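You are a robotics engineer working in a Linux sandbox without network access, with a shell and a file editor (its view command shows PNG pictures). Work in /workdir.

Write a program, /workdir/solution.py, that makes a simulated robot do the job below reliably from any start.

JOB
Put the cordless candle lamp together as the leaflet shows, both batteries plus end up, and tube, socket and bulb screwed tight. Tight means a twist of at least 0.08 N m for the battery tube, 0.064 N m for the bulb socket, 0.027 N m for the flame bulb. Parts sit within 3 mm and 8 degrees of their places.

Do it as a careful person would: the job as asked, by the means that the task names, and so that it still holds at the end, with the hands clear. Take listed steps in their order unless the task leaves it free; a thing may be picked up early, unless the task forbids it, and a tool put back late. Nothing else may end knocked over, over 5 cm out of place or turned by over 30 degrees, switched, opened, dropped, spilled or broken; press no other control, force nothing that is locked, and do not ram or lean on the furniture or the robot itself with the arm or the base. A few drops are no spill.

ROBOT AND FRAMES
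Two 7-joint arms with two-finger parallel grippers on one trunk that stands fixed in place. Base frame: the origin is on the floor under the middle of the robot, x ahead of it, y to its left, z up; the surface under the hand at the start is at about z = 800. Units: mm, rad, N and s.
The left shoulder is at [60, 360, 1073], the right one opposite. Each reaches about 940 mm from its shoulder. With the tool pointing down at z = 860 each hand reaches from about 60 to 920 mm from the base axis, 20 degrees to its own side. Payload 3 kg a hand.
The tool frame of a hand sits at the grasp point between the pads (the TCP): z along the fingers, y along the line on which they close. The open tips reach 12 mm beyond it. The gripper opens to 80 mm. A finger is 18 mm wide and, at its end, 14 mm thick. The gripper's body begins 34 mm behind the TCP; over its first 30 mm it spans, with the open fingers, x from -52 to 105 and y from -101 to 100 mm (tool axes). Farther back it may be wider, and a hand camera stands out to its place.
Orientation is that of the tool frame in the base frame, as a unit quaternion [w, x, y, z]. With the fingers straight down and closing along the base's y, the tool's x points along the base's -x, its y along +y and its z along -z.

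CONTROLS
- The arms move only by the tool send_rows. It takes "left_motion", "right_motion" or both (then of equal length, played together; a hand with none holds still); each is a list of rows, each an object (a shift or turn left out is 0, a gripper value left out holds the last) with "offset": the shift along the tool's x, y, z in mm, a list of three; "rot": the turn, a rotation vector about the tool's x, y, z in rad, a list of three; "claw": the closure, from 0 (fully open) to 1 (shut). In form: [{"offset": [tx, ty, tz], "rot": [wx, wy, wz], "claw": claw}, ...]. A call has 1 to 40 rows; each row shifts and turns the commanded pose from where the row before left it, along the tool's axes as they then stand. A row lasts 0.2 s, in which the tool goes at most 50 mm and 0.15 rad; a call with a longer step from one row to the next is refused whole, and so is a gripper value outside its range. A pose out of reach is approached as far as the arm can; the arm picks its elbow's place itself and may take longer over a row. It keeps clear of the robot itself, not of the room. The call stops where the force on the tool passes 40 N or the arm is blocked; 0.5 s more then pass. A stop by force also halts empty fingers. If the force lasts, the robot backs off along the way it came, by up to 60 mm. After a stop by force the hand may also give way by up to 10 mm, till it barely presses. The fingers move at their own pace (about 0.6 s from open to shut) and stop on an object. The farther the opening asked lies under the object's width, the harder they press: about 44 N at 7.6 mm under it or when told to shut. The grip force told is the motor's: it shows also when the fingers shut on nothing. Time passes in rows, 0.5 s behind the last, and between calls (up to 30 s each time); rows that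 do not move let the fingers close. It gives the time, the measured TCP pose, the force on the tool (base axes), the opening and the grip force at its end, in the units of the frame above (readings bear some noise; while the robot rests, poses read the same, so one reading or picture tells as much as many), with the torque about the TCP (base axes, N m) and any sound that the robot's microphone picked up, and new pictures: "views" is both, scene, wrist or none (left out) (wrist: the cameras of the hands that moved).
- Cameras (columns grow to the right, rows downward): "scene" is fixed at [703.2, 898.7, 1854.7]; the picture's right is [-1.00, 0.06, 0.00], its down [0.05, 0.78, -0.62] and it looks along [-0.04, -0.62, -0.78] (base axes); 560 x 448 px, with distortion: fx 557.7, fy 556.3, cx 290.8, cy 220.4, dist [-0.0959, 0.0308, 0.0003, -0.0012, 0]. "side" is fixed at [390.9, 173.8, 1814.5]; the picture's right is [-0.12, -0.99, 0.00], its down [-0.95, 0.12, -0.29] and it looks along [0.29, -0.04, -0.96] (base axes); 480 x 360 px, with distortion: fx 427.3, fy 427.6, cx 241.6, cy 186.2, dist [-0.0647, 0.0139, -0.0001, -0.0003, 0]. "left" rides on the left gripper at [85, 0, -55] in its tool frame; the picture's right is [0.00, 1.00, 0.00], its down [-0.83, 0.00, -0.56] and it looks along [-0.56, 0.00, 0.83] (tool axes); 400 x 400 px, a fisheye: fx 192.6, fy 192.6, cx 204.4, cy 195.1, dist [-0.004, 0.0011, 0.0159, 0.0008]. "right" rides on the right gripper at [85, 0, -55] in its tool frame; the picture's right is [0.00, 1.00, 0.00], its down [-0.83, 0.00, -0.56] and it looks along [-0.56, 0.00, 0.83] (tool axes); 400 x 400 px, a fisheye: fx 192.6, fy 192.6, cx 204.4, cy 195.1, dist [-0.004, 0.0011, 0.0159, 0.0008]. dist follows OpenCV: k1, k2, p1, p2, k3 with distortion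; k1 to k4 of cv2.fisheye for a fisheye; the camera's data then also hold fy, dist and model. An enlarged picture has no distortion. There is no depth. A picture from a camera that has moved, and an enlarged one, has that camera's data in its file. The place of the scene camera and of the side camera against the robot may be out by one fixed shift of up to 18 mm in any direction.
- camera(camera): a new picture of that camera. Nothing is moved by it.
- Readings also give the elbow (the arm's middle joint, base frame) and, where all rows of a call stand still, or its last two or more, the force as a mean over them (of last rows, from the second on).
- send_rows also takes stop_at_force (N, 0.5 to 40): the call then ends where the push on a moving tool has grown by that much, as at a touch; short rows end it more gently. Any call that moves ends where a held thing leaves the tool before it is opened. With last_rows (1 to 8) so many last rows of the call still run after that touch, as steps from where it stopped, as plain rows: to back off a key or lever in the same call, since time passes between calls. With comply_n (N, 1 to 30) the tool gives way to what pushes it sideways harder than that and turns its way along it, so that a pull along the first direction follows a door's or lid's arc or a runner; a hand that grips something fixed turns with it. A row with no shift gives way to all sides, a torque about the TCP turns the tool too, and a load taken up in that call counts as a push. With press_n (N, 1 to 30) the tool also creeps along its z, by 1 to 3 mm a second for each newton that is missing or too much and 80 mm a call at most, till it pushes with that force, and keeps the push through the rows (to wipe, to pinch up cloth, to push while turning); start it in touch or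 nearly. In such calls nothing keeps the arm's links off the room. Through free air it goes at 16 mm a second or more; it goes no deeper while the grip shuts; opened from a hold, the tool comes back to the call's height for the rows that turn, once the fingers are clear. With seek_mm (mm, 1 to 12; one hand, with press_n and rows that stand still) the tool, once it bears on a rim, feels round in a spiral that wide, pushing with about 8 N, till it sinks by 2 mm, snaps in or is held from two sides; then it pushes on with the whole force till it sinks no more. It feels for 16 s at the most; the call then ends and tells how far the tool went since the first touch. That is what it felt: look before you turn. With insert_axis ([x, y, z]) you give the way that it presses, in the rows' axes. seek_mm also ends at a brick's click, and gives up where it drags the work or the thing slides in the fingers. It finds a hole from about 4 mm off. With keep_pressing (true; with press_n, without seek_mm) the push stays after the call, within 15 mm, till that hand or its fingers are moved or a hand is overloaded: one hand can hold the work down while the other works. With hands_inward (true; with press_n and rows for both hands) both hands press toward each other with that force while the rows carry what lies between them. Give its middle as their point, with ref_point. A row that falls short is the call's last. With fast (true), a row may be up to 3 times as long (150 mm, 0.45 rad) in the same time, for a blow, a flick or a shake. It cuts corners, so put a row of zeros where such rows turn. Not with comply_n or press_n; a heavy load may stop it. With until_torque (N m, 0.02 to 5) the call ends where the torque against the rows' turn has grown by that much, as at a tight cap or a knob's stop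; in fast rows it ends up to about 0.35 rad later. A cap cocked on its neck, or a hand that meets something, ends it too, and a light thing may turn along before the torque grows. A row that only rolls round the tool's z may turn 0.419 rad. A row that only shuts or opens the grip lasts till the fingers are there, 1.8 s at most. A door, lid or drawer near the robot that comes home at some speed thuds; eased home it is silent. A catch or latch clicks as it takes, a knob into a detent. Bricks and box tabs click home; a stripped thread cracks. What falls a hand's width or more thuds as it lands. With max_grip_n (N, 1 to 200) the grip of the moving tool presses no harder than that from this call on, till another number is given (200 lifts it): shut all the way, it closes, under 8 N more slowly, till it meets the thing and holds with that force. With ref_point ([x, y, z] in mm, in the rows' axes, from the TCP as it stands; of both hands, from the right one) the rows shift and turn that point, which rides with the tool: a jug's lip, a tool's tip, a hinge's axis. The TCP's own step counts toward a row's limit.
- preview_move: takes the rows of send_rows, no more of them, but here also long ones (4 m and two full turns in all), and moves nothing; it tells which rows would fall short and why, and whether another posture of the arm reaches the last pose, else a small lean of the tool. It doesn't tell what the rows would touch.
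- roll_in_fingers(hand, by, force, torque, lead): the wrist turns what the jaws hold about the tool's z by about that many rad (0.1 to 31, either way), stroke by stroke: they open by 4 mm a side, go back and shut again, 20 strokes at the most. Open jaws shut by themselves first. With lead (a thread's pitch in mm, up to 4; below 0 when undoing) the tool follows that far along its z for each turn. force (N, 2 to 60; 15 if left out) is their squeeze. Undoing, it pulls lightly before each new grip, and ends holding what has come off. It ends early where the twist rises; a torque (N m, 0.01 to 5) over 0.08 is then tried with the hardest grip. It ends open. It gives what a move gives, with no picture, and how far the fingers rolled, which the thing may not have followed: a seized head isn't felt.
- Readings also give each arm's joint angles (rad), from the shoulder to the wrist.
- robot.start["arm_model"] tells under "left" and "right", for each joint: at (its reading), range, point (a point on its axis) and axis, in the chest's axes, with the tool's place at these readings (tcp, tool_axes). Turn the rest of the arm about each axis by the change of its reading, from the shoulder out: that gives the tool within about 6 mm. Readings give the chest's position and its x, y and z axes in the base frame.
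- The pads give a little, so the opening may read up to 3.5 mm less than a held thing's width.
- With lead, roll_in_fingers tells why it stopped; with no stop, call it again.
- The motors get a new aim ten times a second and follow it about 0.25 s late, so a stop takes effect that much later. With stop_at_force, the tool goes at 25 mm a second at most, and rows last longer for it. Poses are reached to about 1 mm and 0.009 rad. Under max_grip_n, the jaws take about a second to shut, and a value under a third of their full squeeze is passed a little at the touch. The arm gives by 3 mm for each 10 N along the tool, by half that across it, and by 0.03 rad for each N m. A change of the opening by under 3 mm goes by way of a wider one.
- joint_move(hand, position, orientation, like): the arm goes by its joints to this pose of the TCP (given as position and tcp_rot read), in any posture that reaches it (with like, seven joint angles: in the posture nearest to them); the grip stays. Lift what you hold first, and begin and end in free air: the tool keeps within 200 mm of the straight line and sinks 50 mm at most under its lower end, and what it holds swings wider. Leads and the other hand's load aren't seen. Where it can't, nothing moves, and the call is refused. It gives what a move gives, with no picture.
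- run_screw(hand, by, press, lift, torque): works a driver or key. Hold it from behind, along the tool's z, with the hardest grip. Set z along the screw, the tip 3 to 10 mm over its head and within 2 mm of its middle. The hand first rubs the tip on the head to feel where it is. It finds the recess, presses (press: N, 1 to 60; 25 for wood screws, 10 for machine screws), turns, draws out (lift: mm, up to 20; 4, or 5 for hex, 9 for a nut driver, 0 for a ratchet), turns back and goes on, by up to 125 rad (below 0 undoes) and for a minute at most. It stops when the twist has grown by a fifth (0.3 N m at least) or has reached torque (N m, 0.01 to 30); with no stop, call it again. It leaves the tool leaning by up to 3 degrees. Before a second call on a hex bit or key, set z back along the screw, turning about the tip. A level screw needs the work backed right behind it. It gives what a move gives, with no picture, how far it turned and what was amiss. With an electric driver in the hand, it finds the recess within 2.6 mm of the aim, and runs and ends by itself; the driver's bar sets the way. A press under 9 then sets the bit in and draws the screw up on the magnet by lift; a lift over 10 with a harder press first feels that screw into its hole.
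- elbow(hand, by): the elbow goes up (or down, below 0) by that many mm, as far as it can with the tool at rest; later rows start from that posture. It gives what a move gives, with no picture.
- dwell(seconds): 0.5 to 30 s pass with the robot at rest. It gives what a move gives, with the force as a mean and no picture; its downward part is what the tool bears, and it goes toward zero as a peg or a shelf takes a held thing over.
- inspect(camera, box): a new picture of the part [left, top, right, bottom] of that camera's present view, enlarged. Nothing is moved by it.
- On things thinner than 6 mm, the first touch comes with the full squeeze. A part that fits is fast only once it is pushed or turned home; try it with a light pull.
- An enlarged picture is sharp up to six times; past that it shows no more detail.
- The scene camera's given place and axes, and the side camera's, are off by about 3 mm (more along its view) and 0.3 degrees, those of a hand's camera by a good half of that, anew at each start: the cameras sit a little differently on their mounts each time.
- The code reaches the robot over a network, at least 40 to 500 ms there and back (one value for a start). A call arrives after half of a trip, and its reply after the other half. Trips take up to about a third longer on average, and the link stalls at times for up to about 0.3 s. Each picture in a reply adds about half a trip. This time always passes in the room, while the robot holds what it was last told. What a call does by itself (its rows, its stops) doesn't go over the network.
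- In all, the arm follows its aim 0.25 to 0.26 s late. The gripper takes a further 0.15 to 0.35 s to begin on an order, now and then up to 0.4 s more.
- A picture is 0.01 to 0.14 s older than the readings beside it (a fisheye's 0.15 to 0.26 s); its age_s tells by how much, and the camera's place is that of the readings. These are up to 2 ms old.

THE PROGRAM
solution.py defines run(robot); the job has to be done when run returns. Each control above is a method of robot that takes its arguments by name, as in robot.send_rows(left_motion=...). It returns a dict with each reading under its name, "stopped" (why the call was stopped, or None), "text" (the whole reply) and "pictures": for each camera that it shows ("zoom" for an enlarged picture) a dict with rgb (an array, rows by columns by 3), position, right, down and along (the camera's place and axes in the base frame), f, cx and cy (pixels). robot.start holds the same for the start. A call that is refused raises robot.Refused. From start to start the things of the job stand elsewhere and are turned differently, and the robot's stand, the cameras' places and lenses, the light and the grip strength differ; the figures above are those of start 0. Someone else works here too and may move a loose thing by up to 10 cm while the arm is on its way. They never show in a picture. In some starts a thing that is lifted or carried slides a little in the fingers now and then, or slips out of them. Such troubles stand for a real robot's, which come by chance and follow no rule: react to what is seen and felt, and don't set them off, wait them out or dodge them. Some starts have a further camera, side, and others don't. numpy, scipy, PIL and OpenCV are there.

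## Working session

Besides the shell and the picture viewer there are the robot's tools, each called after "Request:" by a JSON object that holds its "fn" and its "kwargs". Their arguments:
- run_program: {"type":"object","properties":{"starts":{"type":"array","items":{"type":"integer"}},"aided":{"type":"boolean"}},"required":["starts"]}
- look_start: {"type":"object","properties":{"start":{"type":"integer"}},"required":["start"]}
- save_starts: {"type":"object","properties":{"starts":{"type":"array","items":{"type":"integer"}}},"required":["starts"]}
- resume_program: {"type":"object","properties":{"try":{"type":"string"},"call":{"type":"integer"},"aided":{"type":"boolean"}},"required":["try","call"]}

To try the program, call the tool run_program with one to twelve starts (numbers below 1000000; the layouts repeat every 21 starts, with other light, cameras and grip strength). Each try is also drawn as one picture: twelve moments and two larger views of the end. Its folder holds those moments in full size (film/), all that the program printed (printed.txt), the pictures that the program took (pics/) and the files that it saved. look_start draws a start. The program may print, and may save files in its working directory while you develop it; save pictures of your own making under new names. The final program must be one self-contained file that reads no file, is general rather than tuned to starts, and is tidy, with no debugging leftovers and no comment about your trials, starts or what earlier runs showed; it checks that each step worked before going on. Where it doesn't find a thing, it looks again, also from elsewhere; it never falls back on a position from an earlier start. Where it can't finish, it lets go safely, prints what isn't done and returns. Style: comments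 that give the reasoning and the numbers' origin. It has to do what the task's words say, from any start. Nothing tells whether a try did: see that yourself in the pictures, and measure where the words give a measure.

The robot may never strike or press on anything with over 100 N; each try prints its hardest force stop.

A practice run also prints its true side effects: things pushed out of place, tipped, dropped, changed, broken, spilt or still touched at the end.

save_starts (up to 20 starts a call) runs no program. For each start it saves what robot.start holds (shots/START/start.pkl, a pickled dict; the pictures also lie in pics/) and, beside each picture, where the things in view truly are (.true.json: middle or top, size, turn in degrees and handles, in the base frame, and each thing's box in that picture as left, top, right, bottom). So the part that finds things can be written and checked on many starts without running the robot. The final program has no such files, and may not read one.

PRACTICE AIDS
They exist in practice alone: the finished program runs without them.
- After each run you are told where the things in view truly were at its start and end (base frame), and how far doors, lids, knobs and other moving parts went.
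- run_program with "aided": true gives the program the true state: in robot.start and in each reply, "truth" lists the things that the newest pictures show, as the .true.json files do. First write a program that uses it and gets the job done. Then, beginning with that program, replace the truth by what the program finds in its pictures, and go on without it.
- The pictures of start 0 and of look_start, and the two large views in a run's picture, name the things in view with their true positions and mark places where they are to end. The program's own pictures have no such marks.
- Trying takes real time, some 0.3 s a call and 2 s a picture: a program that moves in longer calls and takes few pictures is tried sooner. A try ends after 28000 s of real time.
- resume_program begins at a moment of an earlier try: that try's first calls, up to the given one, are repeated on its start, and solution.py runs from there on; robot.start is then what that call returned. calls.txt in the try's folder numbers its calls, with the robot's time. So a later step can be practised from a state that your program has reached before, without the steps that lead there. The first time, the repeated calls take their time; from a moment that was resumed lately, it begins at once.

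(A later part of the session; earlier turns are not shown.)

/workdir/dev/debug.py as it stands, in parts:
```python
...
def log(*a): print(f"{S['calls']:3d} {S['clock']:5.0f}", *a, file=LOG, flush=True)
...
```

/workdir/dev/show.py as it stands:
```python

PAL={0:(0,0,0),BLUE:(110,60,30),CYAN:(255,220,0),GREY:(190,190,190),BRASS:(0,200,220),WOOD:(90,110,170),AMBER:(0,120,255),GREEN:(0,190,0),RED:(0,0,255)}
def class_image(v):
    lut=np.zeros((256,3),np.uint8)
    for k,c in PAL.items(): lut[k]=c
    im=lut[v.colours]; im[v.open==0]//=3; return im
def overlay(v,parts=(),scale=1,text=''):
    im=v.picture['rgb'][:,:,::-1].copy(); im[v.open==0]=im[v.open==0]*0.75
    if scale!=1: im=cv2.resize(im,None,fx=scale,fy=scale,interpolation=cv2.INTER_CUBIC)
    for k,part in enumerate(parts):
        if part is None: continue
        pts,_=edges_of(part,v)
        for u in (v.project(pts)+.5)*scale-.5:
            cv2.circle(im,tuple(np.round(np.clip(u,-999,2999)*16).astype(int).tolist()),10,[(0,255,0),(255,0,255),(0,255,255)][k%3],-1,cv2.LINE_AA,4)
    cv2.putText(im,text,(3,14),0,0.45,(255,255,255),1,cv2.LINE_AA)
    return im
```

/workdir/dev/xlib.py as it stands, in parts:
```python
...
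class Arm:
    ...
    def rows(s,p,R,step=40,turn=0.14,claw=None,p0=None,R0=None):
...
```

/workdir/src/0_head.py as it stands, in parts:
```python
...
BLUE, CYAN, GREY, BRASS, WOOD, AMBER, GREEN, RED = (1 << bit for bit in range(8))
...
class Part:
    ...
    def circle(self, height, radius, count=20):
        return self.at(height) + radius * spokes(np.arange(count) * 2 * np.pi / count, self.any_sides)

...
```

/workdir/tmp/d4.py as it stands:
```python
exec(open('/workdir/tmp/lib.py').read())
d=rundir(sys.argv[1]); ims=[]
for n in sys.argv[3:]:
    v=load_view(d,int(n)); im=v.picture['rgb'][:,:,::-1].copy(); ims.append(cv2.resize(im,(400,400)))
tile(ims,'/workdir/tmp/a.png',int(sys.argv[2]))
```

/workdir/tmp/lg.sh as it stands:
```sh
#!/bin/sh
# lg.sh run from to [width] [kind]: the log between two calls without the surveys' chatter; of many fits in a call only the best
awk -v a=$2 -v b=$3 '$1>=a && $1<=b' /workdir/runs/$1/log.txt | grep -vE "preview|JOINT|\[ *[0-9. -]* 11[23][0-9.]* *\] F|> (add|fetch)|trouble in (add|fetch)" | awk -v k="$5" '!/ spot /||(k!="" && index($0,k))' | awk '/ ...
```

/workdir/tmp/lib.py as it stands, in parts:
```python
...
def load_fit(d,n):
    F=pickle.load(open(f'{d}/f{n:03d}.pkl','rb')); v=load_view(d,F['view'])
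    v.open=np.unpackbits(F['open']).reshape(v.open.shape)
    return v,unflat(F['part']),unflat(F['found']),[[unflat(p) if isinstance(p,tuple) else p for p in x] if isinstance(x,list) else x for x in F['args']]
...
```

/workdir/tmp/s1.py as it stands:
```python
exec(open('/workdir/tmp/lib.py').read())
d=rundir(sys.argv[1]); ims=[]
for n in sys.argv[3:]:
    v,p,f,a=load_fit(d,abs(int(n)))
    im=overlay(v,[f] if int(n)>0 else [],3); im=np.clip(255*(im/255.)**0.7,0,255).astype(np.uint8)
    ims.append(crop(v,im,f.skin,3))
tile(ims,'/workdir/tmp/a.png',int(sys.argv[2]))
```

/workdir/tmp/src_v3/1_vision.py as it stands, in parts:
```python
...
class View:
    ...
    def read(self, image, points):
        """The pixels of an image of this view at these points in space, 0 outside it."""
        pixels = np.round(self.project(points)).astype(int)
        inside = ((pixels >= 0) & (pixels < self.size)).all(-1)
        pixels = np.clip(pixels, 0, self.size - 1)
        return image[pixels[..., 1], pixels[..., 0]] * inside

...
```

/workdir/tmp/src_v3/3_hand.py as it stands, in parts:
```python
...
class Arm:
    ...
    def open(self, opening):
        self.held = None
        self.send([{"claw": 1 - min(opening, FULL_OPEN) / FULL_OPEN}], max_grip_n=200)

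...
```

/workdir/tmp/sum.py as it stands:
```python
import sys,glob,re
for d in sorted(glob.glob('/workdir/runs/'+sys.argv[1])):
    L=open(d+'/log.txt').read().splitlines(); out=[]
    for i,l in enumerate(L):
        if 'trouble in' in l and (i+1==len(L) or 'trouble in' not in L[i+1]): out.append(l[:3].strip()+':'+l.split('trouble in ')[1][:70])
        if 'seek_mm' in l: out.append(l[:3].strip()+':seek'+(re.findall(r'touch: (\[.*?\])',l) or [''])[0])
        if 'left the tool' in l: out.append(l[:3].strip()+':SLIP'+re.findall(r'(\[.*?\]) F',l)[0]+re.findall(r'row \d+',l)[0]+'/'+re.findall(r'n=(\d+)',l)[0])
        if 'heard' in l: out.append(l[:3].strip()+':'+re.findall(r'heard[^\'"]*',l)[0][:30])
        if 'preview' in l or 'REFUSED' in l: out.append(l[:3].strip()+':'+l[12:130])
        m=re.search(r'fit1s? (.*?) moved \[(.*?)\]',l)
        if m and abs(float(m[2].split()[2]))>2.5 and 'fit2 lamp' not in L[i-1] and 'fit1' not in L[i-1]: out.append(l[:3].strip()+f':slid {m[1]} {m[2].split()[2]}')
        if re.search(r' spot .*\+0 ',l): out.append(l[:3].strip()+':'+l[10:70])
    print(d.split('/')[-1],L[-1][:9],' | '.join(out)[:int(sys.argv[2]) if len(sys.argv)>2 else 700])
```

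```bash
cd /workdir; python tmp/sum.py '037_start156' 1500; n=$(grep -m1 "socket left" runs/037_start156/log.txt | awk '{print $1}'); tmp/lg.sh 037_start156 $((n-8)) $((n+135)) 160 socket | grep -vE "views: wrist|n=[0-9]+ \[[^]]*\] F \[[^]]*\] w [0-9.]+ $" | sed 's/bulb socket/S/g'
```

```text
037_start156 696  2011 46:SLIP[ 744.8 -129.4 1060.8]row 7/28 | 46:add the battery tube left the fingers | 109:spot battery in v27+0 0.00 | 116:SLIP[ 789.  -340.8 1021.5]row 19/25 | 116:heard: thud | 116:add the battery left the fingers | 218:heard: thud | 219:add the holly ring left the fingers | 267:SLIP[572.7 116.5 988. ]row 8/30 | 267:add the bulb socket left the fingers | 314:SLIP[ 654.1 -151.9  985.1]row 8/24 | 314:add the bulb socket left the fingers | 363:SLIP[ 670.8 -169.5  994.7]row 8/39 | 363:add the bulb socket left the fingers | 394:add the fingers met something on the way down to the bulb socket | 428:add the fingers met something on the way down to the bulb socket | 464:add the fingers met something on the way down to the bulb socket | 500:add the fingers met something on the way down to the bulb socket | 534:add the fingers met something on the way down to the bulb socket | 568:add the fingers met something on the way down to the bulb socket
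262 613 #40 v69 fit2 S moved [ 0.9 -0.1 0. ] s=0.53 like=0.96/1.00 err [ 0.4 -0.4 0. ] tilt 0/0 local [ 0. -2. 50.3] 0.0
264 617 . r n=6 {stop_at_force: 4.0} [575.3 118.2 814.4] F [ 0.2 -0.5 -1.5] w 45.7 
265 620 . r n=1 {max_grip_n: 30.0} [574.8 117.9 814.5] F [0.9 0.5 0.3] w 24.7 
265 620 > insert right S
267 622 . r n=30 [572.7 116.5 988. ] F [-0.3 0.3 1. ] w 7.0 [stopped in row 8 (right hand): the held thing left the tool; the commanded pose is now the measured
267 622 ! trouble in insert the S left the fingers
267 622 > survey
285 649 spot S in v70+7 0.60 [591.3 168.7 800. ] [0.0, 0.0, 1.0] err [-1.7 2.7 0. ] tilt 0/180
285 649 spot S in v70+7 0.68 [592.8 156.9 813. ] [-0.05, 1.0, 0.0] err [-0.8 1.8 2. ] tilt 90/180
285 649 > pick_up right S cost 0 [592.2, 167.84, 814.0, 0.0, 0.0, 1.64] -> None
291 680 #43 v79 fit2 S moved [ 0.8 -1.7 0. ] s=0.60 like=0.79/1.00 err [-0. 0.1 0. ] tilt 180/180 local [ 0.7 -0.1 27.3] -179.8
291 680 > pick_up right S cost 262 [590.87, 165.96, 816.4, 0.05, -0.78, 3.21] -> (S, array([ 661.8, -149.6, 818.4]), array([-0.9, -0.3, -0.3
295 714 #64 v81 fit2 S moved [-0.1 0.3 0. ] s=0.56 like=0.57/1.00 err [-0.1 0.4 0. ] tilt 180/180 local [-17.2 -0.2 20. ] 135.0
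297 723 . r n=6 {stop_at_force: 4.0} [590.4 166.5 816.7] F [ 0.9 -0.1 0.8] w 45.7 
298 725 . r n=1 {max_grip_n: 30.0} [590.5 166.4 816.8] F [-0.2 0.2 -0.1] w 25.3 
298 725 > set_down right S
302 739 . r n=24 {stop_at_force: 4.0} [ 655.9 -151.7 817.9] F [-0.6 -0.3 0.4] w 25.2 ["touch 18; the commanded pose now lies on the rows line, as far along as t
303 740 . r n=1 {max_grip_n: 200} [ 655.9 -151.7 817.9] F [0.1 0.5 0.2] w 44.7 
305 742 #101 v82 fit2s S moved [4.1 4.6 0. ] s=0.55 like=0.73/1.00 err [1.7 1.2 0.8] tilt 97/97 local [29. 0.3 33.3] 122.0
305 742 > pick_up right S cost 177 [656.69, -151.81, 816.76, 0.0, -0.0, 0.32] -> (S, array([ 737.6, -165. , 813. ]), array([-1. , -0.3, 0. ]
309 769 #110 v84 fit2s S moved [-2.4 -1.2 0. ] s=0.46 like=0.74/1.00 err [-0.7 -0. 0.8] tilt 97/97 local [-8.3 -0.2 40. ] -97.0
311 779 . r n=15 {stop_at_force: 4.0} [ 654.7 -153.7 816.7] F [ 0.3 -0.9 -1. ] w 46.2 
312 782 . r n=1 {max_grip_n: 30.0} [ 654.8 -153.5 816.8] F [0.1 0. 0.3] w 24.8 
312 782 > set_down right S
314 785 . r n=24 [ 654.1 -151.9 985.1] F [-0.5 0. 1.3] w 0.0 [stopped in row 8 (right hand): the held thing left the tool; the commanded pose is now the measure
314 785 ! trouble in set_down the S left the fingers
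314 785 > survey
333 811 spot S in v85+7 0.48 [ 644.1 -161.8 800. ] [0.0, 0.0, 1.0] err [ 0.1 -2.8 0. ] tilt 0/180
333 811 spot S in v85+7 0.58 [ 645.4 -149.7 813. ] [-0.15, -0.99, 0.0] err [-0.3 -1.6 2. ] tilt 90/180
333 811 > pick_up right S cost 0 [643.72, -160.56, 814.0, 0.0, -0.0, 1.19] -> None
339 833 #135 v94 fit2 S moved [0.5 1.2 0. ] s=0.65 like=0.79/1.00 err [ 0.2 -0.3 0. ] tilt 180/180 local [-1.8 -0.6 27.2] -180.0
339 833 > pick_up right S cost 262 [643.54, -157.32, 816.4, -0.75, -0.25, 1.89] -> (S, array([ 676.9, -164.9, 818.4]), array([-0.9, -0.3, -0
343 864 #156 v96 fit2 S moved [0.1 0.4 0. ] s=0.58 like=0.61/1.00 err [0.3 0.1 0. ] tilt 180/180 local [-18.8 0.5 19.7] 135.1
345 873 . r n=6 {stop_at_force: 4.0} [ 643.9 -157. 816.7] F [-0.4 0.4 0.3] w 46.2 
346 875 . r n=1 {max_grip_n: 30.0} [ 643.9 -157. 816.7] F [ 0.4 -0.6 0.4] w 25.3 
346 875 > set_down right S
350 890 . r n=24 {stop_at_force: 4.0} [ 671.8 -166.4 817.8] F [0. 0.3 0.4] w 25.5 ["touch 19; the commanded pose now lies on the rows line, as far along as the 
351 891 . r n=1 {max_grip_n: 200} [ 671.8 -166.4 817.8] F [-0.2 -0.2 0.2] w 45.4 
353 893 #192 v97 fit2s S moved [7.4 1.6 0. ] s=0.66 like=0.78/1.00 err [1.6 0.7 0. ] tilt 90/90 local [30.6 3.8 34.9] 114.9
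353 893 > pick_up right S cost 56 [673.55, -168.48, 815.82, 0.06, -0.34, 0.18] -> None
358 913 #202 v99 fit2s S moved [-1.5 -0.6 0. ] s=0.49 like=0.62/1.00 err [0. 0.1 0. ] tilt 90/90 local [ 3.2 0.4 41.4] -69.9
360 925 . r n=15 {stop_at_force: 4.0} [ 672.1 -169.5 815.5] F [0.6 0. 0.7] w 45.4 
361 928 . r n=1 {max_grip_n: 30.0} [ 672.1 -169.5 815.4] F [0. 0.6 0.9] w 24.9 
361 928 > insert right S
363 931 . r n=39 [ 670.8 -169.5 994.7] F [ 0.6 0. -0.2] w 0.0 [stopped in row 8 (right hand): the held thing left the tool; the commanded pose is now the measur
363 931 ! trouble in insert the S left the fingers
363 931 > survey
381 956 spot S in v100+7 0.56 [ 658. -229.9 800. ] [0.0, 0.0, 1.0] err [ 1. 1.1 -2. ] tilt 0/97
381 956 spot S in v100+7 0.74 [ 656.8 -240.6 813. ] [0.12, 0.99, 0.0] err [1.1 1.3 0. ] tilt 90/97
381 956 > pick_up right S cost 15 [658.08, -229.71, 814.0, 0.0, 0.0, 1.77] -> None
387 989 #243 v109 fit2s S moved [-0.7 -1.7 0. ] s=0.47 like=0.71/1.00 err [ 0.5 -0.5 0.8] tilt 97/97 local [-7.6 -4.1 34.1] -98.1
387 989 > pick_up right S cost 508 [657.98, -230.06, 816.35, -0.5, 0.16, 1.27] -> (S, array([ 692.5, -164.8, 813. ]), array([-1. , -0.3, 0. 
391 1027 #248 v111 fit2s S moved [0.2 0.6 0. ] s=0.49 like=0.66/1.00 err [0.7 0.1 0.8] tilt 97/97 local [-29.4 0.6 29.8] -127.0
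393 1039 . r n=15 {stop_at_force: 4.0} [ 658.5 -229. 828.2] F [ 0. 0.2 -0.2] w 45.7 ["touch 10; the commanded pose now lies on the rows line, as far along as th
394 1040 ! trouble in pick_up the fingers met something on the way down to the S
394 1040 > survey
```

```bash
cd /workdir; export OMP_NUM_THREADS=1 OPENBLAS_NUM_THREADS=1; tmp/lg.sh 037_start156 394 640 150 socket | grep -E "> pick_up|stop_at|fit2|max_grip" | sed 's/bulb socket/S/g; s/; the commanded.*//; s/ local.*//' | head -48 | awk '!/cost [0-9]{1,2} /'; python tmp/d4.py 037_start156 3 108 110 111
```

```text
419 1100 #289 v121 fit2s S moved [-0.3 -1.5 0. ] s=0.46 like=0.71/1.00 err [ 0.7 -0.5 0.8] tilt 97/97
419 1100 > pick_up left S cost 548 [650.62, -229.27, 816.35, -0.16, -0.5, -3.45] -> (S, array([661.2, -39.1, 813. ]), array([-0.8,
425 1149 #294 v123 fit2s S moved [1.6 0. 0. ] s=0.47 like=0.44/1.00 err [ 2.5 -0.5 0.8] tilt 97/97
427 1160 . l n=15 {stop_at_force: 4.0} [ 651.3 -229.3 828.1] F [1.5 0.8 1.1] w 80.1 ["touch 10
457 1232 #335 v133 fit2s S moved [-1.6 -0.3 0. ] s=0.47 like=0.71/1.00 err [ 0.7 -0.4 0.8] tilt 97/97
457 1232 > pick_up right S cost 546 [657.97, -230.45, 816.58, -0.33, 0.1, 1.27] -> (S, array([ 642.1, -222.8, 813. ]), array([-0.5
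461 1270 #340 v135 fit2s S moved [0.1 0.1 0. ] s=0.51 like=0.71/1.00 err [ 0.7 -0.3 0.8] tilt 97/97
463 1280 . r n=15 {stop_at_force: 4.0} [ 658.2 -230.4 829.8] F [-0.7 -0.1 0.9] w 46.1 ["touch 9
491 1348 #381 v145 fit2s S moved [-0.2 -1.6 0. ] s=0.47 like=0.71/1.00 err [ 0.8 -0.7 0.8] tilt 97/97
491 1348 > pick_up left S cost 549 [650.92, -229.53, 816.48, -0.13, -0.42, -0.31] -> (S, array([ 645.8, -116.4, 813. ]), array([-0
497 1394 #386 v147 fit2s S moved [-1.2 1.2 0. ] s=0.52 like=0.83/1.00 err [-0.3 0.5 0.8] tilt 97/97
499 1405 . l n=15 {stop_at_force: 4.0} [ 649.2 -228.7 826.9] F [0.5 0.5 0.1] w 80.1 ["touch 11
527 1472 #427 v157 fit2s S moved [ 0.1 -0.9 0. ] s=0.46 like=0.71/1.00 err [ 0.7 -0.9 0.8] tilt 97/97
527 1472 > pick_up right S cost 568 [651.06, -229.79, 816.58, -0.1, -0.33, 2.84] -> (S, array([ 737.6, -165. , 813. ]), array([-1.
531 1511 #432 v159 fit2s S moved [0.5 0.8 0. ] s=0.53 like=0.55/1.00 err [ 1.1 -0.1 0.8] tilt 97/97
533 1522 . r n=15 {stop_at_force: 4.0} [ 650.9 -229.1 828.6] F [-0.2 0.1 -0.2] w 80.1 ["touch 9
559 1584 #473 v169 fit2s S moved [ 0.1 -1. 0. ] s=0.46 like=0.71/1.00 err [ 0.6 -0.5 0.8] tilt 97/97
559 1584 > pick_up left S cost 566 [650.91, -229.37, 816.58, -0.1, -0.33, -3.44] -> (S, array([661.2, -39.1, 813. ]), array([-0.8,
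565 1632 #478 v171 fit2s S moved [0.8 0.3 0. ] s=0.52 like=0.57/1.00 err [ 1.3 -0.2 0.8] tilt 97/97
567 1644 . l n=15 {stop_at_force: 4.0} [ 651.3 -229.4 828.8] F [0.1 0. 0.7] w 80.1 ["touch 10
596 1718 #519 v181 fit2s S moved [-0.9 -0.3 0. ] s=0.47 like=0.71/1.00 err [ 0.6 -0.3 0.8] tilt 97/97
596 1718 > pick_up right S cost 575 [650.98, -229.18, 816.58, -0.1, -0.33, -0.3] -> (S, array([ 737.6, -165. , 813. ]), array([-1.
600 1758 #524 v183 fit2s S moved [-1.2 0.7 0. ] s=0.52 like=0.79/1.00 err [-0.6 0.5 0.8] tilt 97/97
602 1770 . r n=15 {stop_at_force: 4.0} [ 649.4 -228.1 815.9] F [ 0.1 0.2 -0.8] w 80.0 
603 1774 . r n=1 {max_grip_n: 30.0} [ 649.2 -228.1 816.1] F [0.5 0.2 0.3] w 21.7 
607 1787 . r n=24 {stop_at_force: 4.0} [ 724.5 -161.3 819. ] F [-0.1 0.2 0.2] w 21.7 ["touch 18
608 1789 . r n=1 {max_grip_n: 200} [ 724.5 -161.3 819. ] F [-0.4 0. -0.3] w 41.4 
610 1791 #547 v184 fit2s S moved [-1.4 6.3 0. ] s=0.54 like=0.80/1.00 err [-0.2 0.6 0. ] tilt 90/90
614 1807 #570 v186 fit2s S moved [-0.2 -0.6 0. ] s=0.47 like=0.65/1.00 err [-0.4 -0.1 0. ] tilt 90/90
616 1819 . r n=15 {stop_at_force: 4.0} [ 724.6 -164.1 815.6] F [-0.1 -0.7 1. ] w 45.5 
617 1821 . r n=1 {max_grip_n: 30.0} [ 724.6 -164.1 815.6] F [-0.2 -0.7 -0.3] w 25.2 
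620 1831 #595 v187 fit2 lamp moved [-1.7 1.1 0. ] s=0.55 like=0.87/0.64 err [-0.7 0.8 0. ] tilt 0/0
623 1837 . r n=6 {stop_at_force: 4.0} [ 788. -364.2 958.8] F [-1.9 0.2 0.3] w 25.2 ["touch 6
624 1838 . r n=3 {stop_at_force: 4.0} [ 787.9 -364.1 958.7] F [0. 0.5 0.3] w 25.2 ["touch 2
625 1840 . r n=1 {max_grip_n: 200} [ 787.9 -364.1 958.8] F [-0.3 0.7 0.2] w 45.7 
629 1848 #596 v188 fit2 lamp moved [-2.2 -0.1 0. ] s=0.49 like=0.76/1.00 err [-2.1 0.5 0. ] tilt 0/0
632 1854 . r n=6 {stop_at_force: 4.0} [ 786.7 -366.3 957.9] F [-0.6 -0.4 -0.3] w 45.7 
633 1856 . r n=1 {max_grip_n: 30.0} [ 786.4 -366.8 958. ] F [ 0.7 -0.5 -0.7] w 25.4 
635 1863 . r n=1 {max_grip_n: 200} [ 788.1 -368.4 957.1] F [-0.1 -0.4 0.2] w 46.4 
638 1871 . r n=1 {max_grip_n: 30.0} [ 787.6 -368.2 957.4] F [ 1.2 2.1 -0.3] w 24.9 
640 1877 . r n=1 {max_grip_n: 200} [ 788.9 -368.4 955.9] F [-0.4 0.3 -0.2] w 46.0 
```

View /workdir/tmp/a.png

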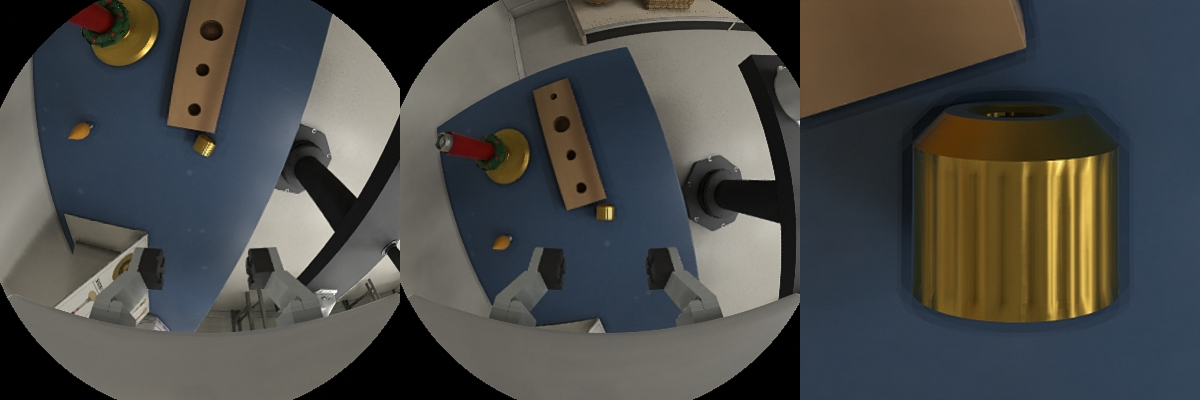

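```bash
cd /workdir; export OMP_NUM_THREADS=1 OPENBLAS_NUM_THREADS=1; for s in 152 158 151; do n=$(grep SABOTAGE runs/037_start$s/log.txt | awk '{print $1}'); tmp/lg.sh 037_start$s $((n-$([ $s = 151 ] && echo 32 || echo 0))) $((n+50)) 150 holly | grep -E "spot|fit.* holly|trouble" | head -7; done; v=$(grep -A40 SABOTAGE runs/037_start152/log.txt | grep -m1 "fit2 lamp" | grep -oE " v[0-9]+" | tr -d ' v'); v=$(awk '/SABOTAGE/{f=1} f&&/fit2 lamp/{print $4; exit}' runs/037_start152/log.txt | tr -d v); python tmp/d4.py 037_start152 4 $((v-6)) $((v-5)) $((v-3)) $v
```

```text
161 303 ! trouble in insert the holly ring left the fingers
179 323 spot holly ring in v39+7 0.04 [653.4 195.9 800. ] [0.0, 0.0, 1.0] err [-67.6 219.9 -5.7] tilt 0/12
184 351 #28 v47 fit1 holly ring moved [ 0. 0. -5.2] s=0.14 like=0.22/1.00 err [-26.3 -55.7 39.1] tilt 0/12 local [ -1. 0.7 132.1] -0.2
184 351 ! trouble in confirm the holly ring is not to be seen on the lamp
202 372 spot holly ring in v48+7 0.03 [655.5 191.2 800. ] [0.0, 0.0, 1.0] err [-65.5 215.2 -5.7] tilt 0/12
207 398 #30 v56 fit1 holly ring moved [0. 0. 4.] s=0.17 like=0.32/1.00 err [-26.7 -55.3 48.3] tilt 0/12 local [ -1.1 -0.6 122.8] -0.1
207 398 ! trouble in confirm the holly ring is not to be seen on the lamp
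135 258 ! trouble in insert the holly ring left the fingers
154 280 spot holly ring in v30+7 0.05 [561.9 -14. 800. ] [0.0, 0.0, 1.0] err [-112.1 3. -0.7] tilt 0/180
159 310 #29 v38 fit1 holly ring moved [ 0. 0. -4.6] s=0.15 like=0.21/1.00 err [ 23.2 -70. 44.7] tilt 0/180 local [ -0.2 -1.2 131.2] -0.4
159 310 ! trouble in confirm the holly ring is not to be seen on the lamp
177 331 spot holly ring in v39+7 0.78 [673.3 -16.9 800. ] [0.0, 0.0, 1.0] err [-0.7 0.1 -0.7] tilt 0/180
181 361 #30 v48 fit2 holly ring moved [ 0.7 -1.4 0. ] s=0.35 like=0.85/1.00 err [-0.1 -1.3 -0.7] tilt 0/180 local [-1.2 1.6 41.9] 0.0
131 253 #27 v29 fit2 holly ring moved [-0.4 0. 0. ] s=0.01 like=0.01/1.00 err [63. 68.4 -0.7] tilt 0/0 local [ 1. -1.8 42. ] -0.0
131 253 ! trouble in pick_up the holly ring is not where it was
152 281 spot holly ring in v30+7 0.68 [ 662.6 -110.5 800. ] [0.0, 0.0, 1.0] err [ 0.6 -0.5 -0.7] tilt 0/0
158 302 #28 v39 fit2 holly ring moved [-1. -0.2 0. ] s=0.41 like=0.88/1.00 err [-0.4 -0.7 -0.7] tilt 0/0 local [ 0.2 0.3 41.1] 0.3
164 311 ! trouble in insert the holly ring left the fingers
183 334 spot holly ring in v40+7 0.72 [ 661.5 -109.9 800. ] [0.0, 0.0, 1.0] err [ 0.5 1.1 -0.7] tilt 0/0
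189 360 #29 v49 fit2 holly ring moved [-0.5 -1.5 0. ] s=0.38 like=0.86/1.00 err [ 0. -0.4 -0.7] tilt 0/0 local [ 0.6 0.4 41.8] 0.2
```

View /workdir/tmp/a.png

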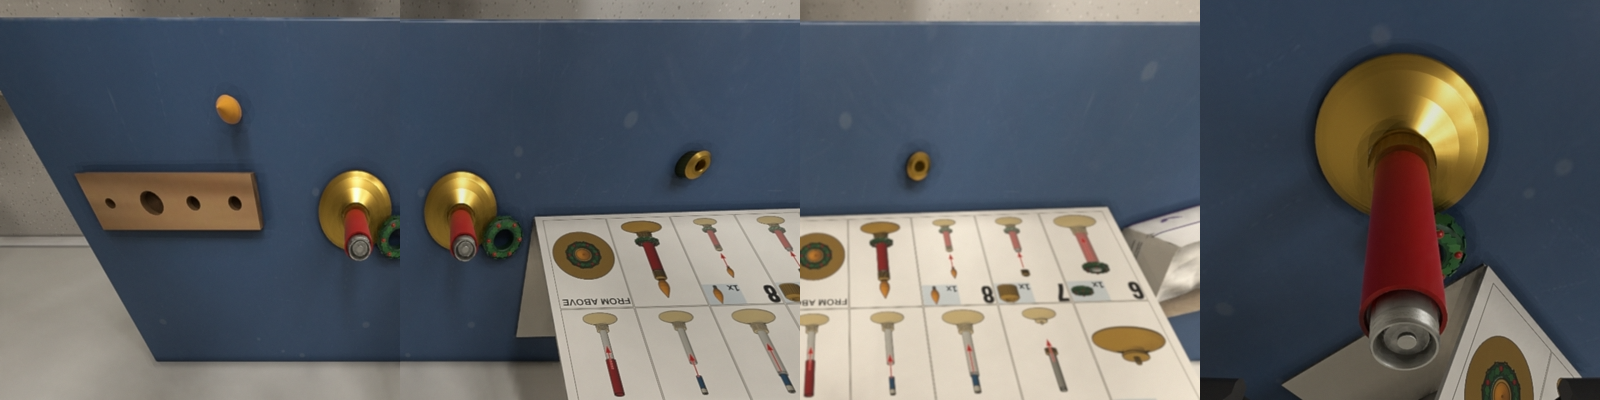

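```bash
cd /workdir; cat > tmp/st_slip.py <<'E'
import glob,re
tot=0;rows=[]
for d in sorted(glob.glob('/workdir/runs/0[23]*')):
    try: L=open(d+'/log.txt').read().splitlines()
    except: continue
    if not L or 'END' not in L[-1]: continue
    tot+=1; out=[]
    for i,l in enumerate(L):
        if 'left the tool' in l and 'SABOT' not in L[i-1]:
            name=next((re.search(r'the (.*) left the fingers',x)[1] for x in L[i:i+4] if 'left the fingers' in x),'?')
            after=next((re.search(r'tilt \d+/(\d+)',x)[1] for x in L[i:] if f'spot {name} in' in x and 'tilt' in x),'?')
            out.append(f"{name.split()[-1]}>{after}")
    if out: rows.append((d.split('/')[-1],out))
print(tot,len(rows),sum(len(o) for _,o in rows))
for r in rows: print(r[0],*r[1])
E
python tmp/st_slip.py; for n in 27 28 29 30; do :; done; export OMP_NUM_THREADS=1; python tmp/s1.py 037_start158 4 -27 -30 -31 -32 ; grep -E "#(27|30|31|32|33|34|35) " runs/037_start158/log.txt | cut -c1-120
```

```text
82 14 21
020_start67 tube>0 sleeve>0
020_start69 ?>?
020_start74 tube>0
020_start75 sleeve>0
020_start81 battery>0
022_start66 foot>0
031_start106 ?>?
031_start110 tube>0
031_start111 socket>0
035_start141 battery>90 battery>90 socket>?
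036_start132 foot>0
037_start152 tube>0
037_start153 ?>?
037_start156 tube>0 battery>0 socket>180 socket>180 socket>97
129   247 #27 v29 fit2 holly ring moved [ 1.  -0.9  0. ] s=0.42 like=0.87/1.00 err [ 0.3 -0.8 -0.7] tilt 0/0 local [ 0.8
181   361 #30 v48 fit2 holly ring moved [ 0.7 -1.4  0. ] s=0.35 like=0.85/1.00 err [-0.1 -1.3 -0.7] tilt 0/180 local [-1
187   370 #31 v49 fit1 holly ring moved [0. 0. 0.] s=0.41 like=0.91/0.74 err [-0.6 -0.4 -0.4] tilt 0/180 local [-0.3 -0.
187   370 #32 v49 fit1s holly ring moved [-0.2 -0.2  0.3] s=0.43 like=0.89/0.74 err [-0.6 -0.5 -0.1] tilt 1/180 local [-
187   370 #33 v49 fit2 lamp moved [ 0.8 -0.8  0. ] s=0.54 like=0.71/0.91 err [0.5 0.2 0. ] tilt 0/0 local [ 37.7   0.4 1
196   387 #34 v50 fit2 lamp moved [-0.1  0.4  0. ] s=0.58 like=0.93/1.00 err [0.8 0.9 0. ] tilt 0/0 local [ -0.2  -0.2 1
196   387 #35 v50 fit1 holly ring moved [ 0.   0.  -6.7] s=0.49 like=0.89/1.00 err [-0.2  0.9 -1.4] tilt 0/180 local [ -
```

View /workdir/tmp/a.png

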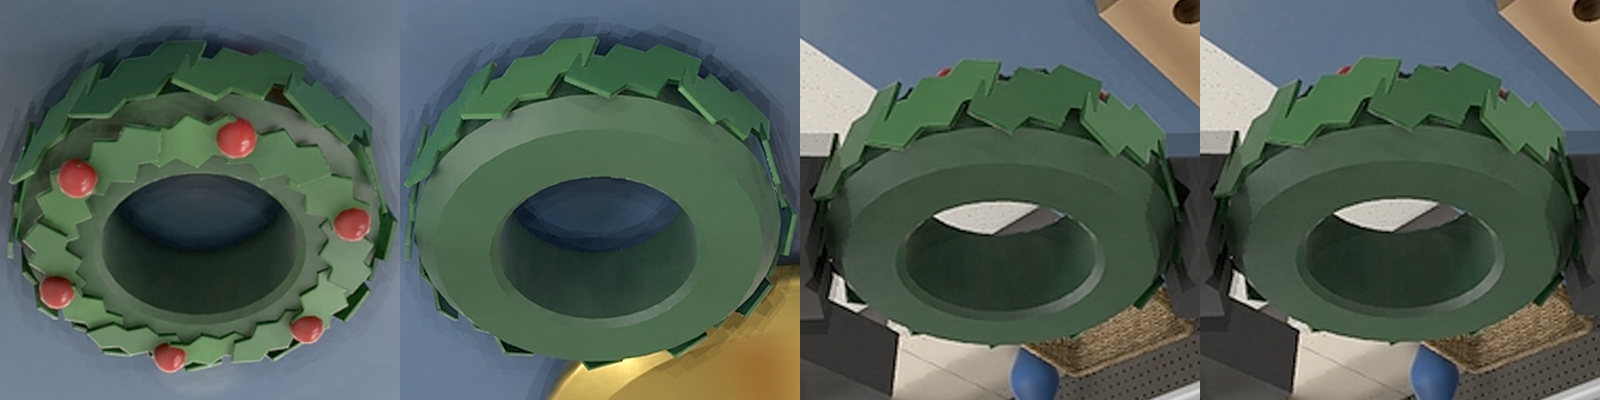

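```bash
cd /workdir; export OMP_NUM_THREADS=1 OPENBLAS_NUM_THREADS=1; cat > tmp/t_berry.py <<'E'
exec(open('/workdir/tmp/lib.py').read())
import re
R=[]
for d in sorted(glob.glob('/workdir/runs/0[23]*')):
    try: L=open(d+'/log.txt').read()
    except: continue
    for m in re.finditer(r'#(\d+) v(\d+) fit2 holly ring.* s=([\d.]+).*tilt \d+/(\d+)',L):
        if float(m[3])<0.3: continue
        try: v,p,f,a=load_fit(d,int(m[1]))
        except Exception as e: continue
        pts=np.vstack([f.circle(15,r,90) for r in (17,19,21,23)])
        R.append((v.read(v.colours==RED,pts).mean(),d[-12:],m[1],m[4]))
R.sort(); print(len(R)); print(*[f'{r[0]:.3f} {r[1]} {r[2]} {r[3]}' for r in R[:7]+R[-2:]],sep='\n')
E
python tmp/t_berry.py; sed -n 1,3p runs/037_start158/calls.txt | cut -c1-200; sed -n 133,137p runs/037_start158/calls.txt | cut -c1-160
```

```text
75
0.000 037_start158 30 180
0.111 /029_start92 27 0
0.111 031_start110 26 0
0.111 035_start141 29 0
0.114 /028_start52 43 0
0.114 034_start134 30 0
0.114 035_start131 25 0
0.139 030_start102 30 0
0.153 /028_start60 35 0
1 0.1 s preview_move
2 3.9 s send_rows
3 4.0 s preview_move
133 251.8 s preview_move
134 255.7 s send_rows
135 258.1 s send_rows
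136 258.2 s preview_move
137 262.9 s send_rows
```

Request:
{"fn": "save_starts", "kwargs": {"starts": [152,158]}}

```text
shots/152: start.pkl, pics/000_scene.true.json, pics/000_right.true.json, pics/000_left.true.json, pics/000_side.true.json
shots/158: start.pkl, pics/000_scene.true.json, pics/000_right.true.json, pics/000_left.true.json, pics/000_side.true.json
```

```bash
cd /workdir; cat mk.sh; wc -l src/*.py dev/*.py; cat src/0_head.py
```

```text
#!/bin/sh
cd /workdir
if [ "$1" = final ]; then cat src/[0-9]*.py > solution.py; else cat src/[0-9]*.py dev/show.py dev/debug.py > solution.py; fi
python -m py_compile solution.py && python -m pyflakes solution.py 2>/dev/null | head; rm -rf __pycache__
   249 src/0_head.py
   291 src/1_vision.py
   176 src/2_room.py
   327 src/3_hand.py
   304 src/4_plan.py
   412 src/5_job.py
    64 dev/cal.py
    81 dev/debug.py
    16 dev/drop.py
    32 dev/sab.py
    16 dev/show.py
    23 dev/x1.py
    97 dev/xlib.py
  2088 total
"""Put the cordless candle lamp together in the order of its leaflet.

The hand cameras find the parts on the sideboard. Each part is gripped, measured in the
fingers, set on the lamp by touch, screwed tight where it has a thread, and then looked at.
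All lengths are in mm, angles in rad, forces in N and torques in N m.
"""
import itertools
from contextlib import suppress
from dataclasses import dataclass, replace
from functools import cache, cached_property

import cv2
import numpy as np
from scipy.spatial.transform import Rotation

TABLE = 800.0                      # height of the sideboard's top, from the task
UP = np.array([0.0, 0.0, 1.0])


class Trouble(Exception):
    """A step did not work out; the text says what was seen or felt."""


def unit(vector):
    return vector / np.maximum(np.linalg.norm(vector, axis=-1, keepdims=True), 1e-9)


def turn(rotation_vector):
    return Rotation.from_rotvec(rotation_vector).as_matrix()


def heading(angle):
    return np.stack([np.cos(angle), np.sin(angle), 0.0 * angle], -1)


def spokes(angles, sides):
    return np.stack([np.cos(angles), np.sin(angles)], -1) @ sides


def square_to(vectors, axes):
    """The unit vectors along what is left of these vectors without their share along the axes."""
    return unit(vectors - axes * np.sum(vectors * axes, -1, keepdims=True))


def grid(*axes):
    """All combinations of the given values, one to a row."""
    return np.stack(np.meshgrid(*axes, indexing="ij"), -1).reshape(-1, len(axes))


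def span(reach, step):
    """Values from -reach to reach, zero among them, at most a step apart."""
    count = int(np.ceil(reach / step))
    return np.linspace(-reach, reach, 2 * count + 1)


# ---------------------------------------------------------------------------------------------
# The parts
# ---------------------------------------------------------------------------------------------

# Colours are bits, so that a surface can allow several. Upright metal mirrors the blue top and
# the room, which takes it anywhere between brass, olive and grey.
BLUE, CYAN, GREY, BRASS, WOOD, AMBER, GREEN, RED = (1 << bit for bit in range(8))
METAL = BRASS | GREY | GREEN
GOLD = BRASS | GREEN               # the fringe of a highlight on brass
HOLLY = GREEN | RED | CYAN         # leaves, berries, and dark leaves against the top
ANY = 255


@dataclass(frozen=True)
class Kind:
    """A part's shape: all of them are round about one axis. Heights count from its lower end."""
    name: str
    outline: tuple          # (height, radius, colour of the stretch that ends here), bottom to top
    rims: tuple             # (height, radius) of the circles that show as sharp edges
    bore: float             # radius of the opening in its upper end
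    mark: tuple             # (colour, height) of the patch by which it is spotted
    grip: float             # height at which the pads' middle takes it
    leeway: float = 0.0     # they can take it this much lower when it lies on its side
    slope: float = 0.0      # of its axis when it does, from the outline

    @property
    def height(self):
        return self.outline[-1][0]

    @property
    def widest(self):
        return max(point[1] for point in self.outline)

    @property
    def topples(self):
        """Whether it can come to rest on its side; the flat parts fall back."""
        return self.height > 1.5 * self.widest

    @property
    def width(self):
        return 2 * self.radius(self.grip)

    def radius(self, height):
        heights, radii, _ = zip(*self.outline)
        return np.interp(height, heights, radii, left=0.0, right=0.0)


# The sizes were measured on enlarged side views of the parts.
FOOT = Kind("foot",
            ((0, 47, METAL), (4, 47, METAL), (7, 43, GOLD), (16, 16, GOLD), (22, 12.5, GOLD),
             (27, 17, GOLD), (30, 17, GOLD), (30.1, 3.7, GOLD), (40, 3.7, GOLD)),
            ((4, 47), (30, 17), (40, 3.7)), 0.0, (BRASS, 10), 28.5)
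TUBE = Kind("battery tube",
            ((0, 16, METAL), (13.9, 16, METAL), (14, 16, BRASS), (14.1, 9.5, BRASS), (120, 9.5, GREY)),
            ((0, 16), (14, 16), (120, 9.3), (120, 8)), 8.0, (BRASS, 14), 107, 80, -0.06)
BATTERY = Kind("battery",
               ((0, 6.3, CYAN), (1, 7.1, CYAN), (36, 7.1, CYAN), (48, 7.1, GREY), (48.9, 6.1, GREY), (49, 2.5, GREY),
                (50, 2.5, GREY)),
               ((1, 7.1), (36, 7.1), (48, 7.1), (50, 2.5)), 0.0, (CYAN, 16), 43, 34)
SLEEVE = Kind("candle sleeve",
              ((0, 12.5, RED), (96, 12.5, RED)),
              ((0, 12.5), (96, 12.5), (96, 10.5)), 10.5, (RED, 48), 84, 72)
RING = Kind("holly ring",
            ((0, 26, HOLLY), (14.6, 26, HOLLY)),
            ((14.6, 26), (14.6, 13.45), (0, 13.45)), 13.45, (GREEN, 11), 10.5)
SOCKET = Kind("bulb socket",
              ((0, 13, METAL), (18, 13, METAL), (22, 9, BRASS)),
              ((0, 10.5), (0, 13), (18, 13), (22, 9), (22, 5.5)), 5.5, (BRASS, 20), 11)
BULB = Kind("flame bulb",
            ((0, 2.2, METAL), (3, 4.5, METAL), (12.5, 4.6, GREY), (20, 8.5, AMBER), (27, 10.5, AMBER),
             (34, 10, AMBER), (43, 7, AMBER), (52, 3.3, AMBER), (59, 0.4, AMBER)),
            ((3, 4.5), (12.5, 4.6)), 0.0, (AMBER, 32), 26.5)


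@dataclass(frozen=True)
class Step:
    """A step of the leaflet. Heights are those of the part's lower end over the table."""
    kind: Kind
    seat: float             # in the finished lamp
    meets: float = 0.0      # level with the top of what is built so far
    enters: float = 0.0     # below this it has found its way on or in
    tight: float = 0.0      # the twist that the task asks for, if it has a thread


# The heights follow from the parts' sizes and from how deep they go into each other.
STEPS = (Step(FOOT, 0), Step(TUBE, 30, 40, 37, 0.08), Step(BATTERY, 48, 150, 143), Step(BATTERY, 98, 150, 143),
         Step(SLEEVE, 44, 150, 143), Step(RING, 44, 150, 134), Step(SOCKET, 143, 150, 148, 0.064),
         Step(BULB, 154.5, 165, 162.5, 0.027))


@cache
def built(count):
    """The lamp after so many steps, as one shape: at each height, that of the widest part."""
    steps = STEPS[:count]
    levels = sorted({step.seat + point[0] for step in steps for point in step.kind.outline})
    outline = []
    for low, high in zip(levels, levels[1:]):
        middle = (low + high) / 2
        outer = max(steps, key=lambda step: step.kind.radius(middle - step.seat))
        colour = next(point[2] for point in outer.kind.outline if outer.seat + point[0] > middle)
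        ledge = colour | (outline[-1][2] if outline else 0)
        outline += [(height, outer.kind.radius(height - outer.seat), tint)
                    for height, tint in ((low + 0.01, ledge), (high - 0.01, colour))]
    rims = [(step.seat + height, radius) for step in steps for height, radius in step.kind.rims]
    return replace(FOOT, name="lamp", outline=tuple(outline), rims=tuple(rims), bore=outer.kind.bore) if count > 1 else FOOT


@dataclass(frozen=True, eq=False)
class Part:
    """A part in some pose: the middle of its lower end, and its axis toward the upper end."""
    kind: Kind
    base: np.ndarray
    axis: np.ndarray

    def at(self, height):
        return self.base + np.multiply.outer(height, self.axis)

    @property
    def middle(self):
        return self.at(self.kind.height / 2)

    @property
    def upright(self):
        return self.axis[2] > 0.98

    @property
    def on_end(self):
        return abs(self.axis[2]) > 0.98

    @property
    def bearing(self):
        return np.arctan2(self.axis[1], self.axis[0])

    def shifted(self, shift):
        return replace(self, base=self.base + shift)

    def swung(self, rotation_vector, pivot):
        swing = turn(rotation_vector)
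        return Part(self.kind, pivot + swing @ (self.base - pivot), swing @ self.axis)

    def carried(self, position, rotation):
        """The same part, given in a tool's frame, in the frame in which the tool has this pose."""
        return Part(self.kind, position + rotation @ self.base, rotation @ self.axis)

    def seen_from(self, position, rotation):
        return Part(self.kind, (self.base - position) @ rotation, self.axis @ rotation)

    def sides(self, toward):
        """Two unit vectors square to the axis and to each other, the first facing `toward`."""
        first = square_to(toward, self.axis)
        return np.array([first, np.cross(self.axis, first)])

    @cached_property
    def any_sides(self):
        return self.sides(np.eye(3)[np.abs(self.axis).argmin()])

    def circle(self, height, radius, count=20):
        return self.at(height) + radius * spokes(np.arange(count) * 2 * np.pi / count, self.any_sides)

    @cached_property
    def skin(self):
        """Points on the surface, about 9 mm apart: closer than the thinnest piece of a hand."""
        heights = np.union1d([point[0] for point in self.kind.outline], np.arange(0, self.kind.height, 9.0))
        return np.vstack([self.circle(height, radius, max(8, int(0.7 * radius)))
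                          for height, radius in zip(heights, self.kind.radius(heights))])

    def contains(self, points, margin=0.0):
        height = (points - self.base) @ self.axis
        radius = self.kind.radius(height)
        return (radius > 0) & (np.linalg.norm(points - self.at(height), axis=-1) < radius + margin)

    def blocks(self, points):
        """Whether these points lie well within the part's wall, not in its bore."""
        off_axis = np.linalg.norm(np.cross(points - self.base, self.axis), axis=-1)
        return self.contains(points, -0.3) & (off_axis > self.kind.bore + 0.3 * (self.kind.bore > 0))


def standing(kind, x, y, height=0.0):
    return Part(kind, np.array([x, y, TABLE + height]), UP)


def lying(kind, x, y, bearing, dip=0.0):
    """A part on its side, with its middle over a place and its upper end toward a bearing. With a dip,
    that end is tipped down so much more."""
    run, rise = np.cos(kind.slope - dip) * heading(bearing), np.sin(kind.slope - dip)
    height = max(radius * np.linalg.norm(run) - along * rise for along, radius, _ in kind.outline)
    return Part(kind, np.array([x, y, TABLE + height]) - kind.height / 2 * run, run + rise * UP)


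def socket_rests(x, y):
    """The socket can stand on either end, or lie level or tipped by 7 degrees toward its top."""
    on_side = grid(np.arange(10) * np.pi / 5, [0.0, np.radians(7)])
    return [standing(SOCKET, x, y), lying(SOCKET, x, y, 0.0, np.pi / 2), *(lying(SOCKET, x, y, *way) for way in on_side)]
```

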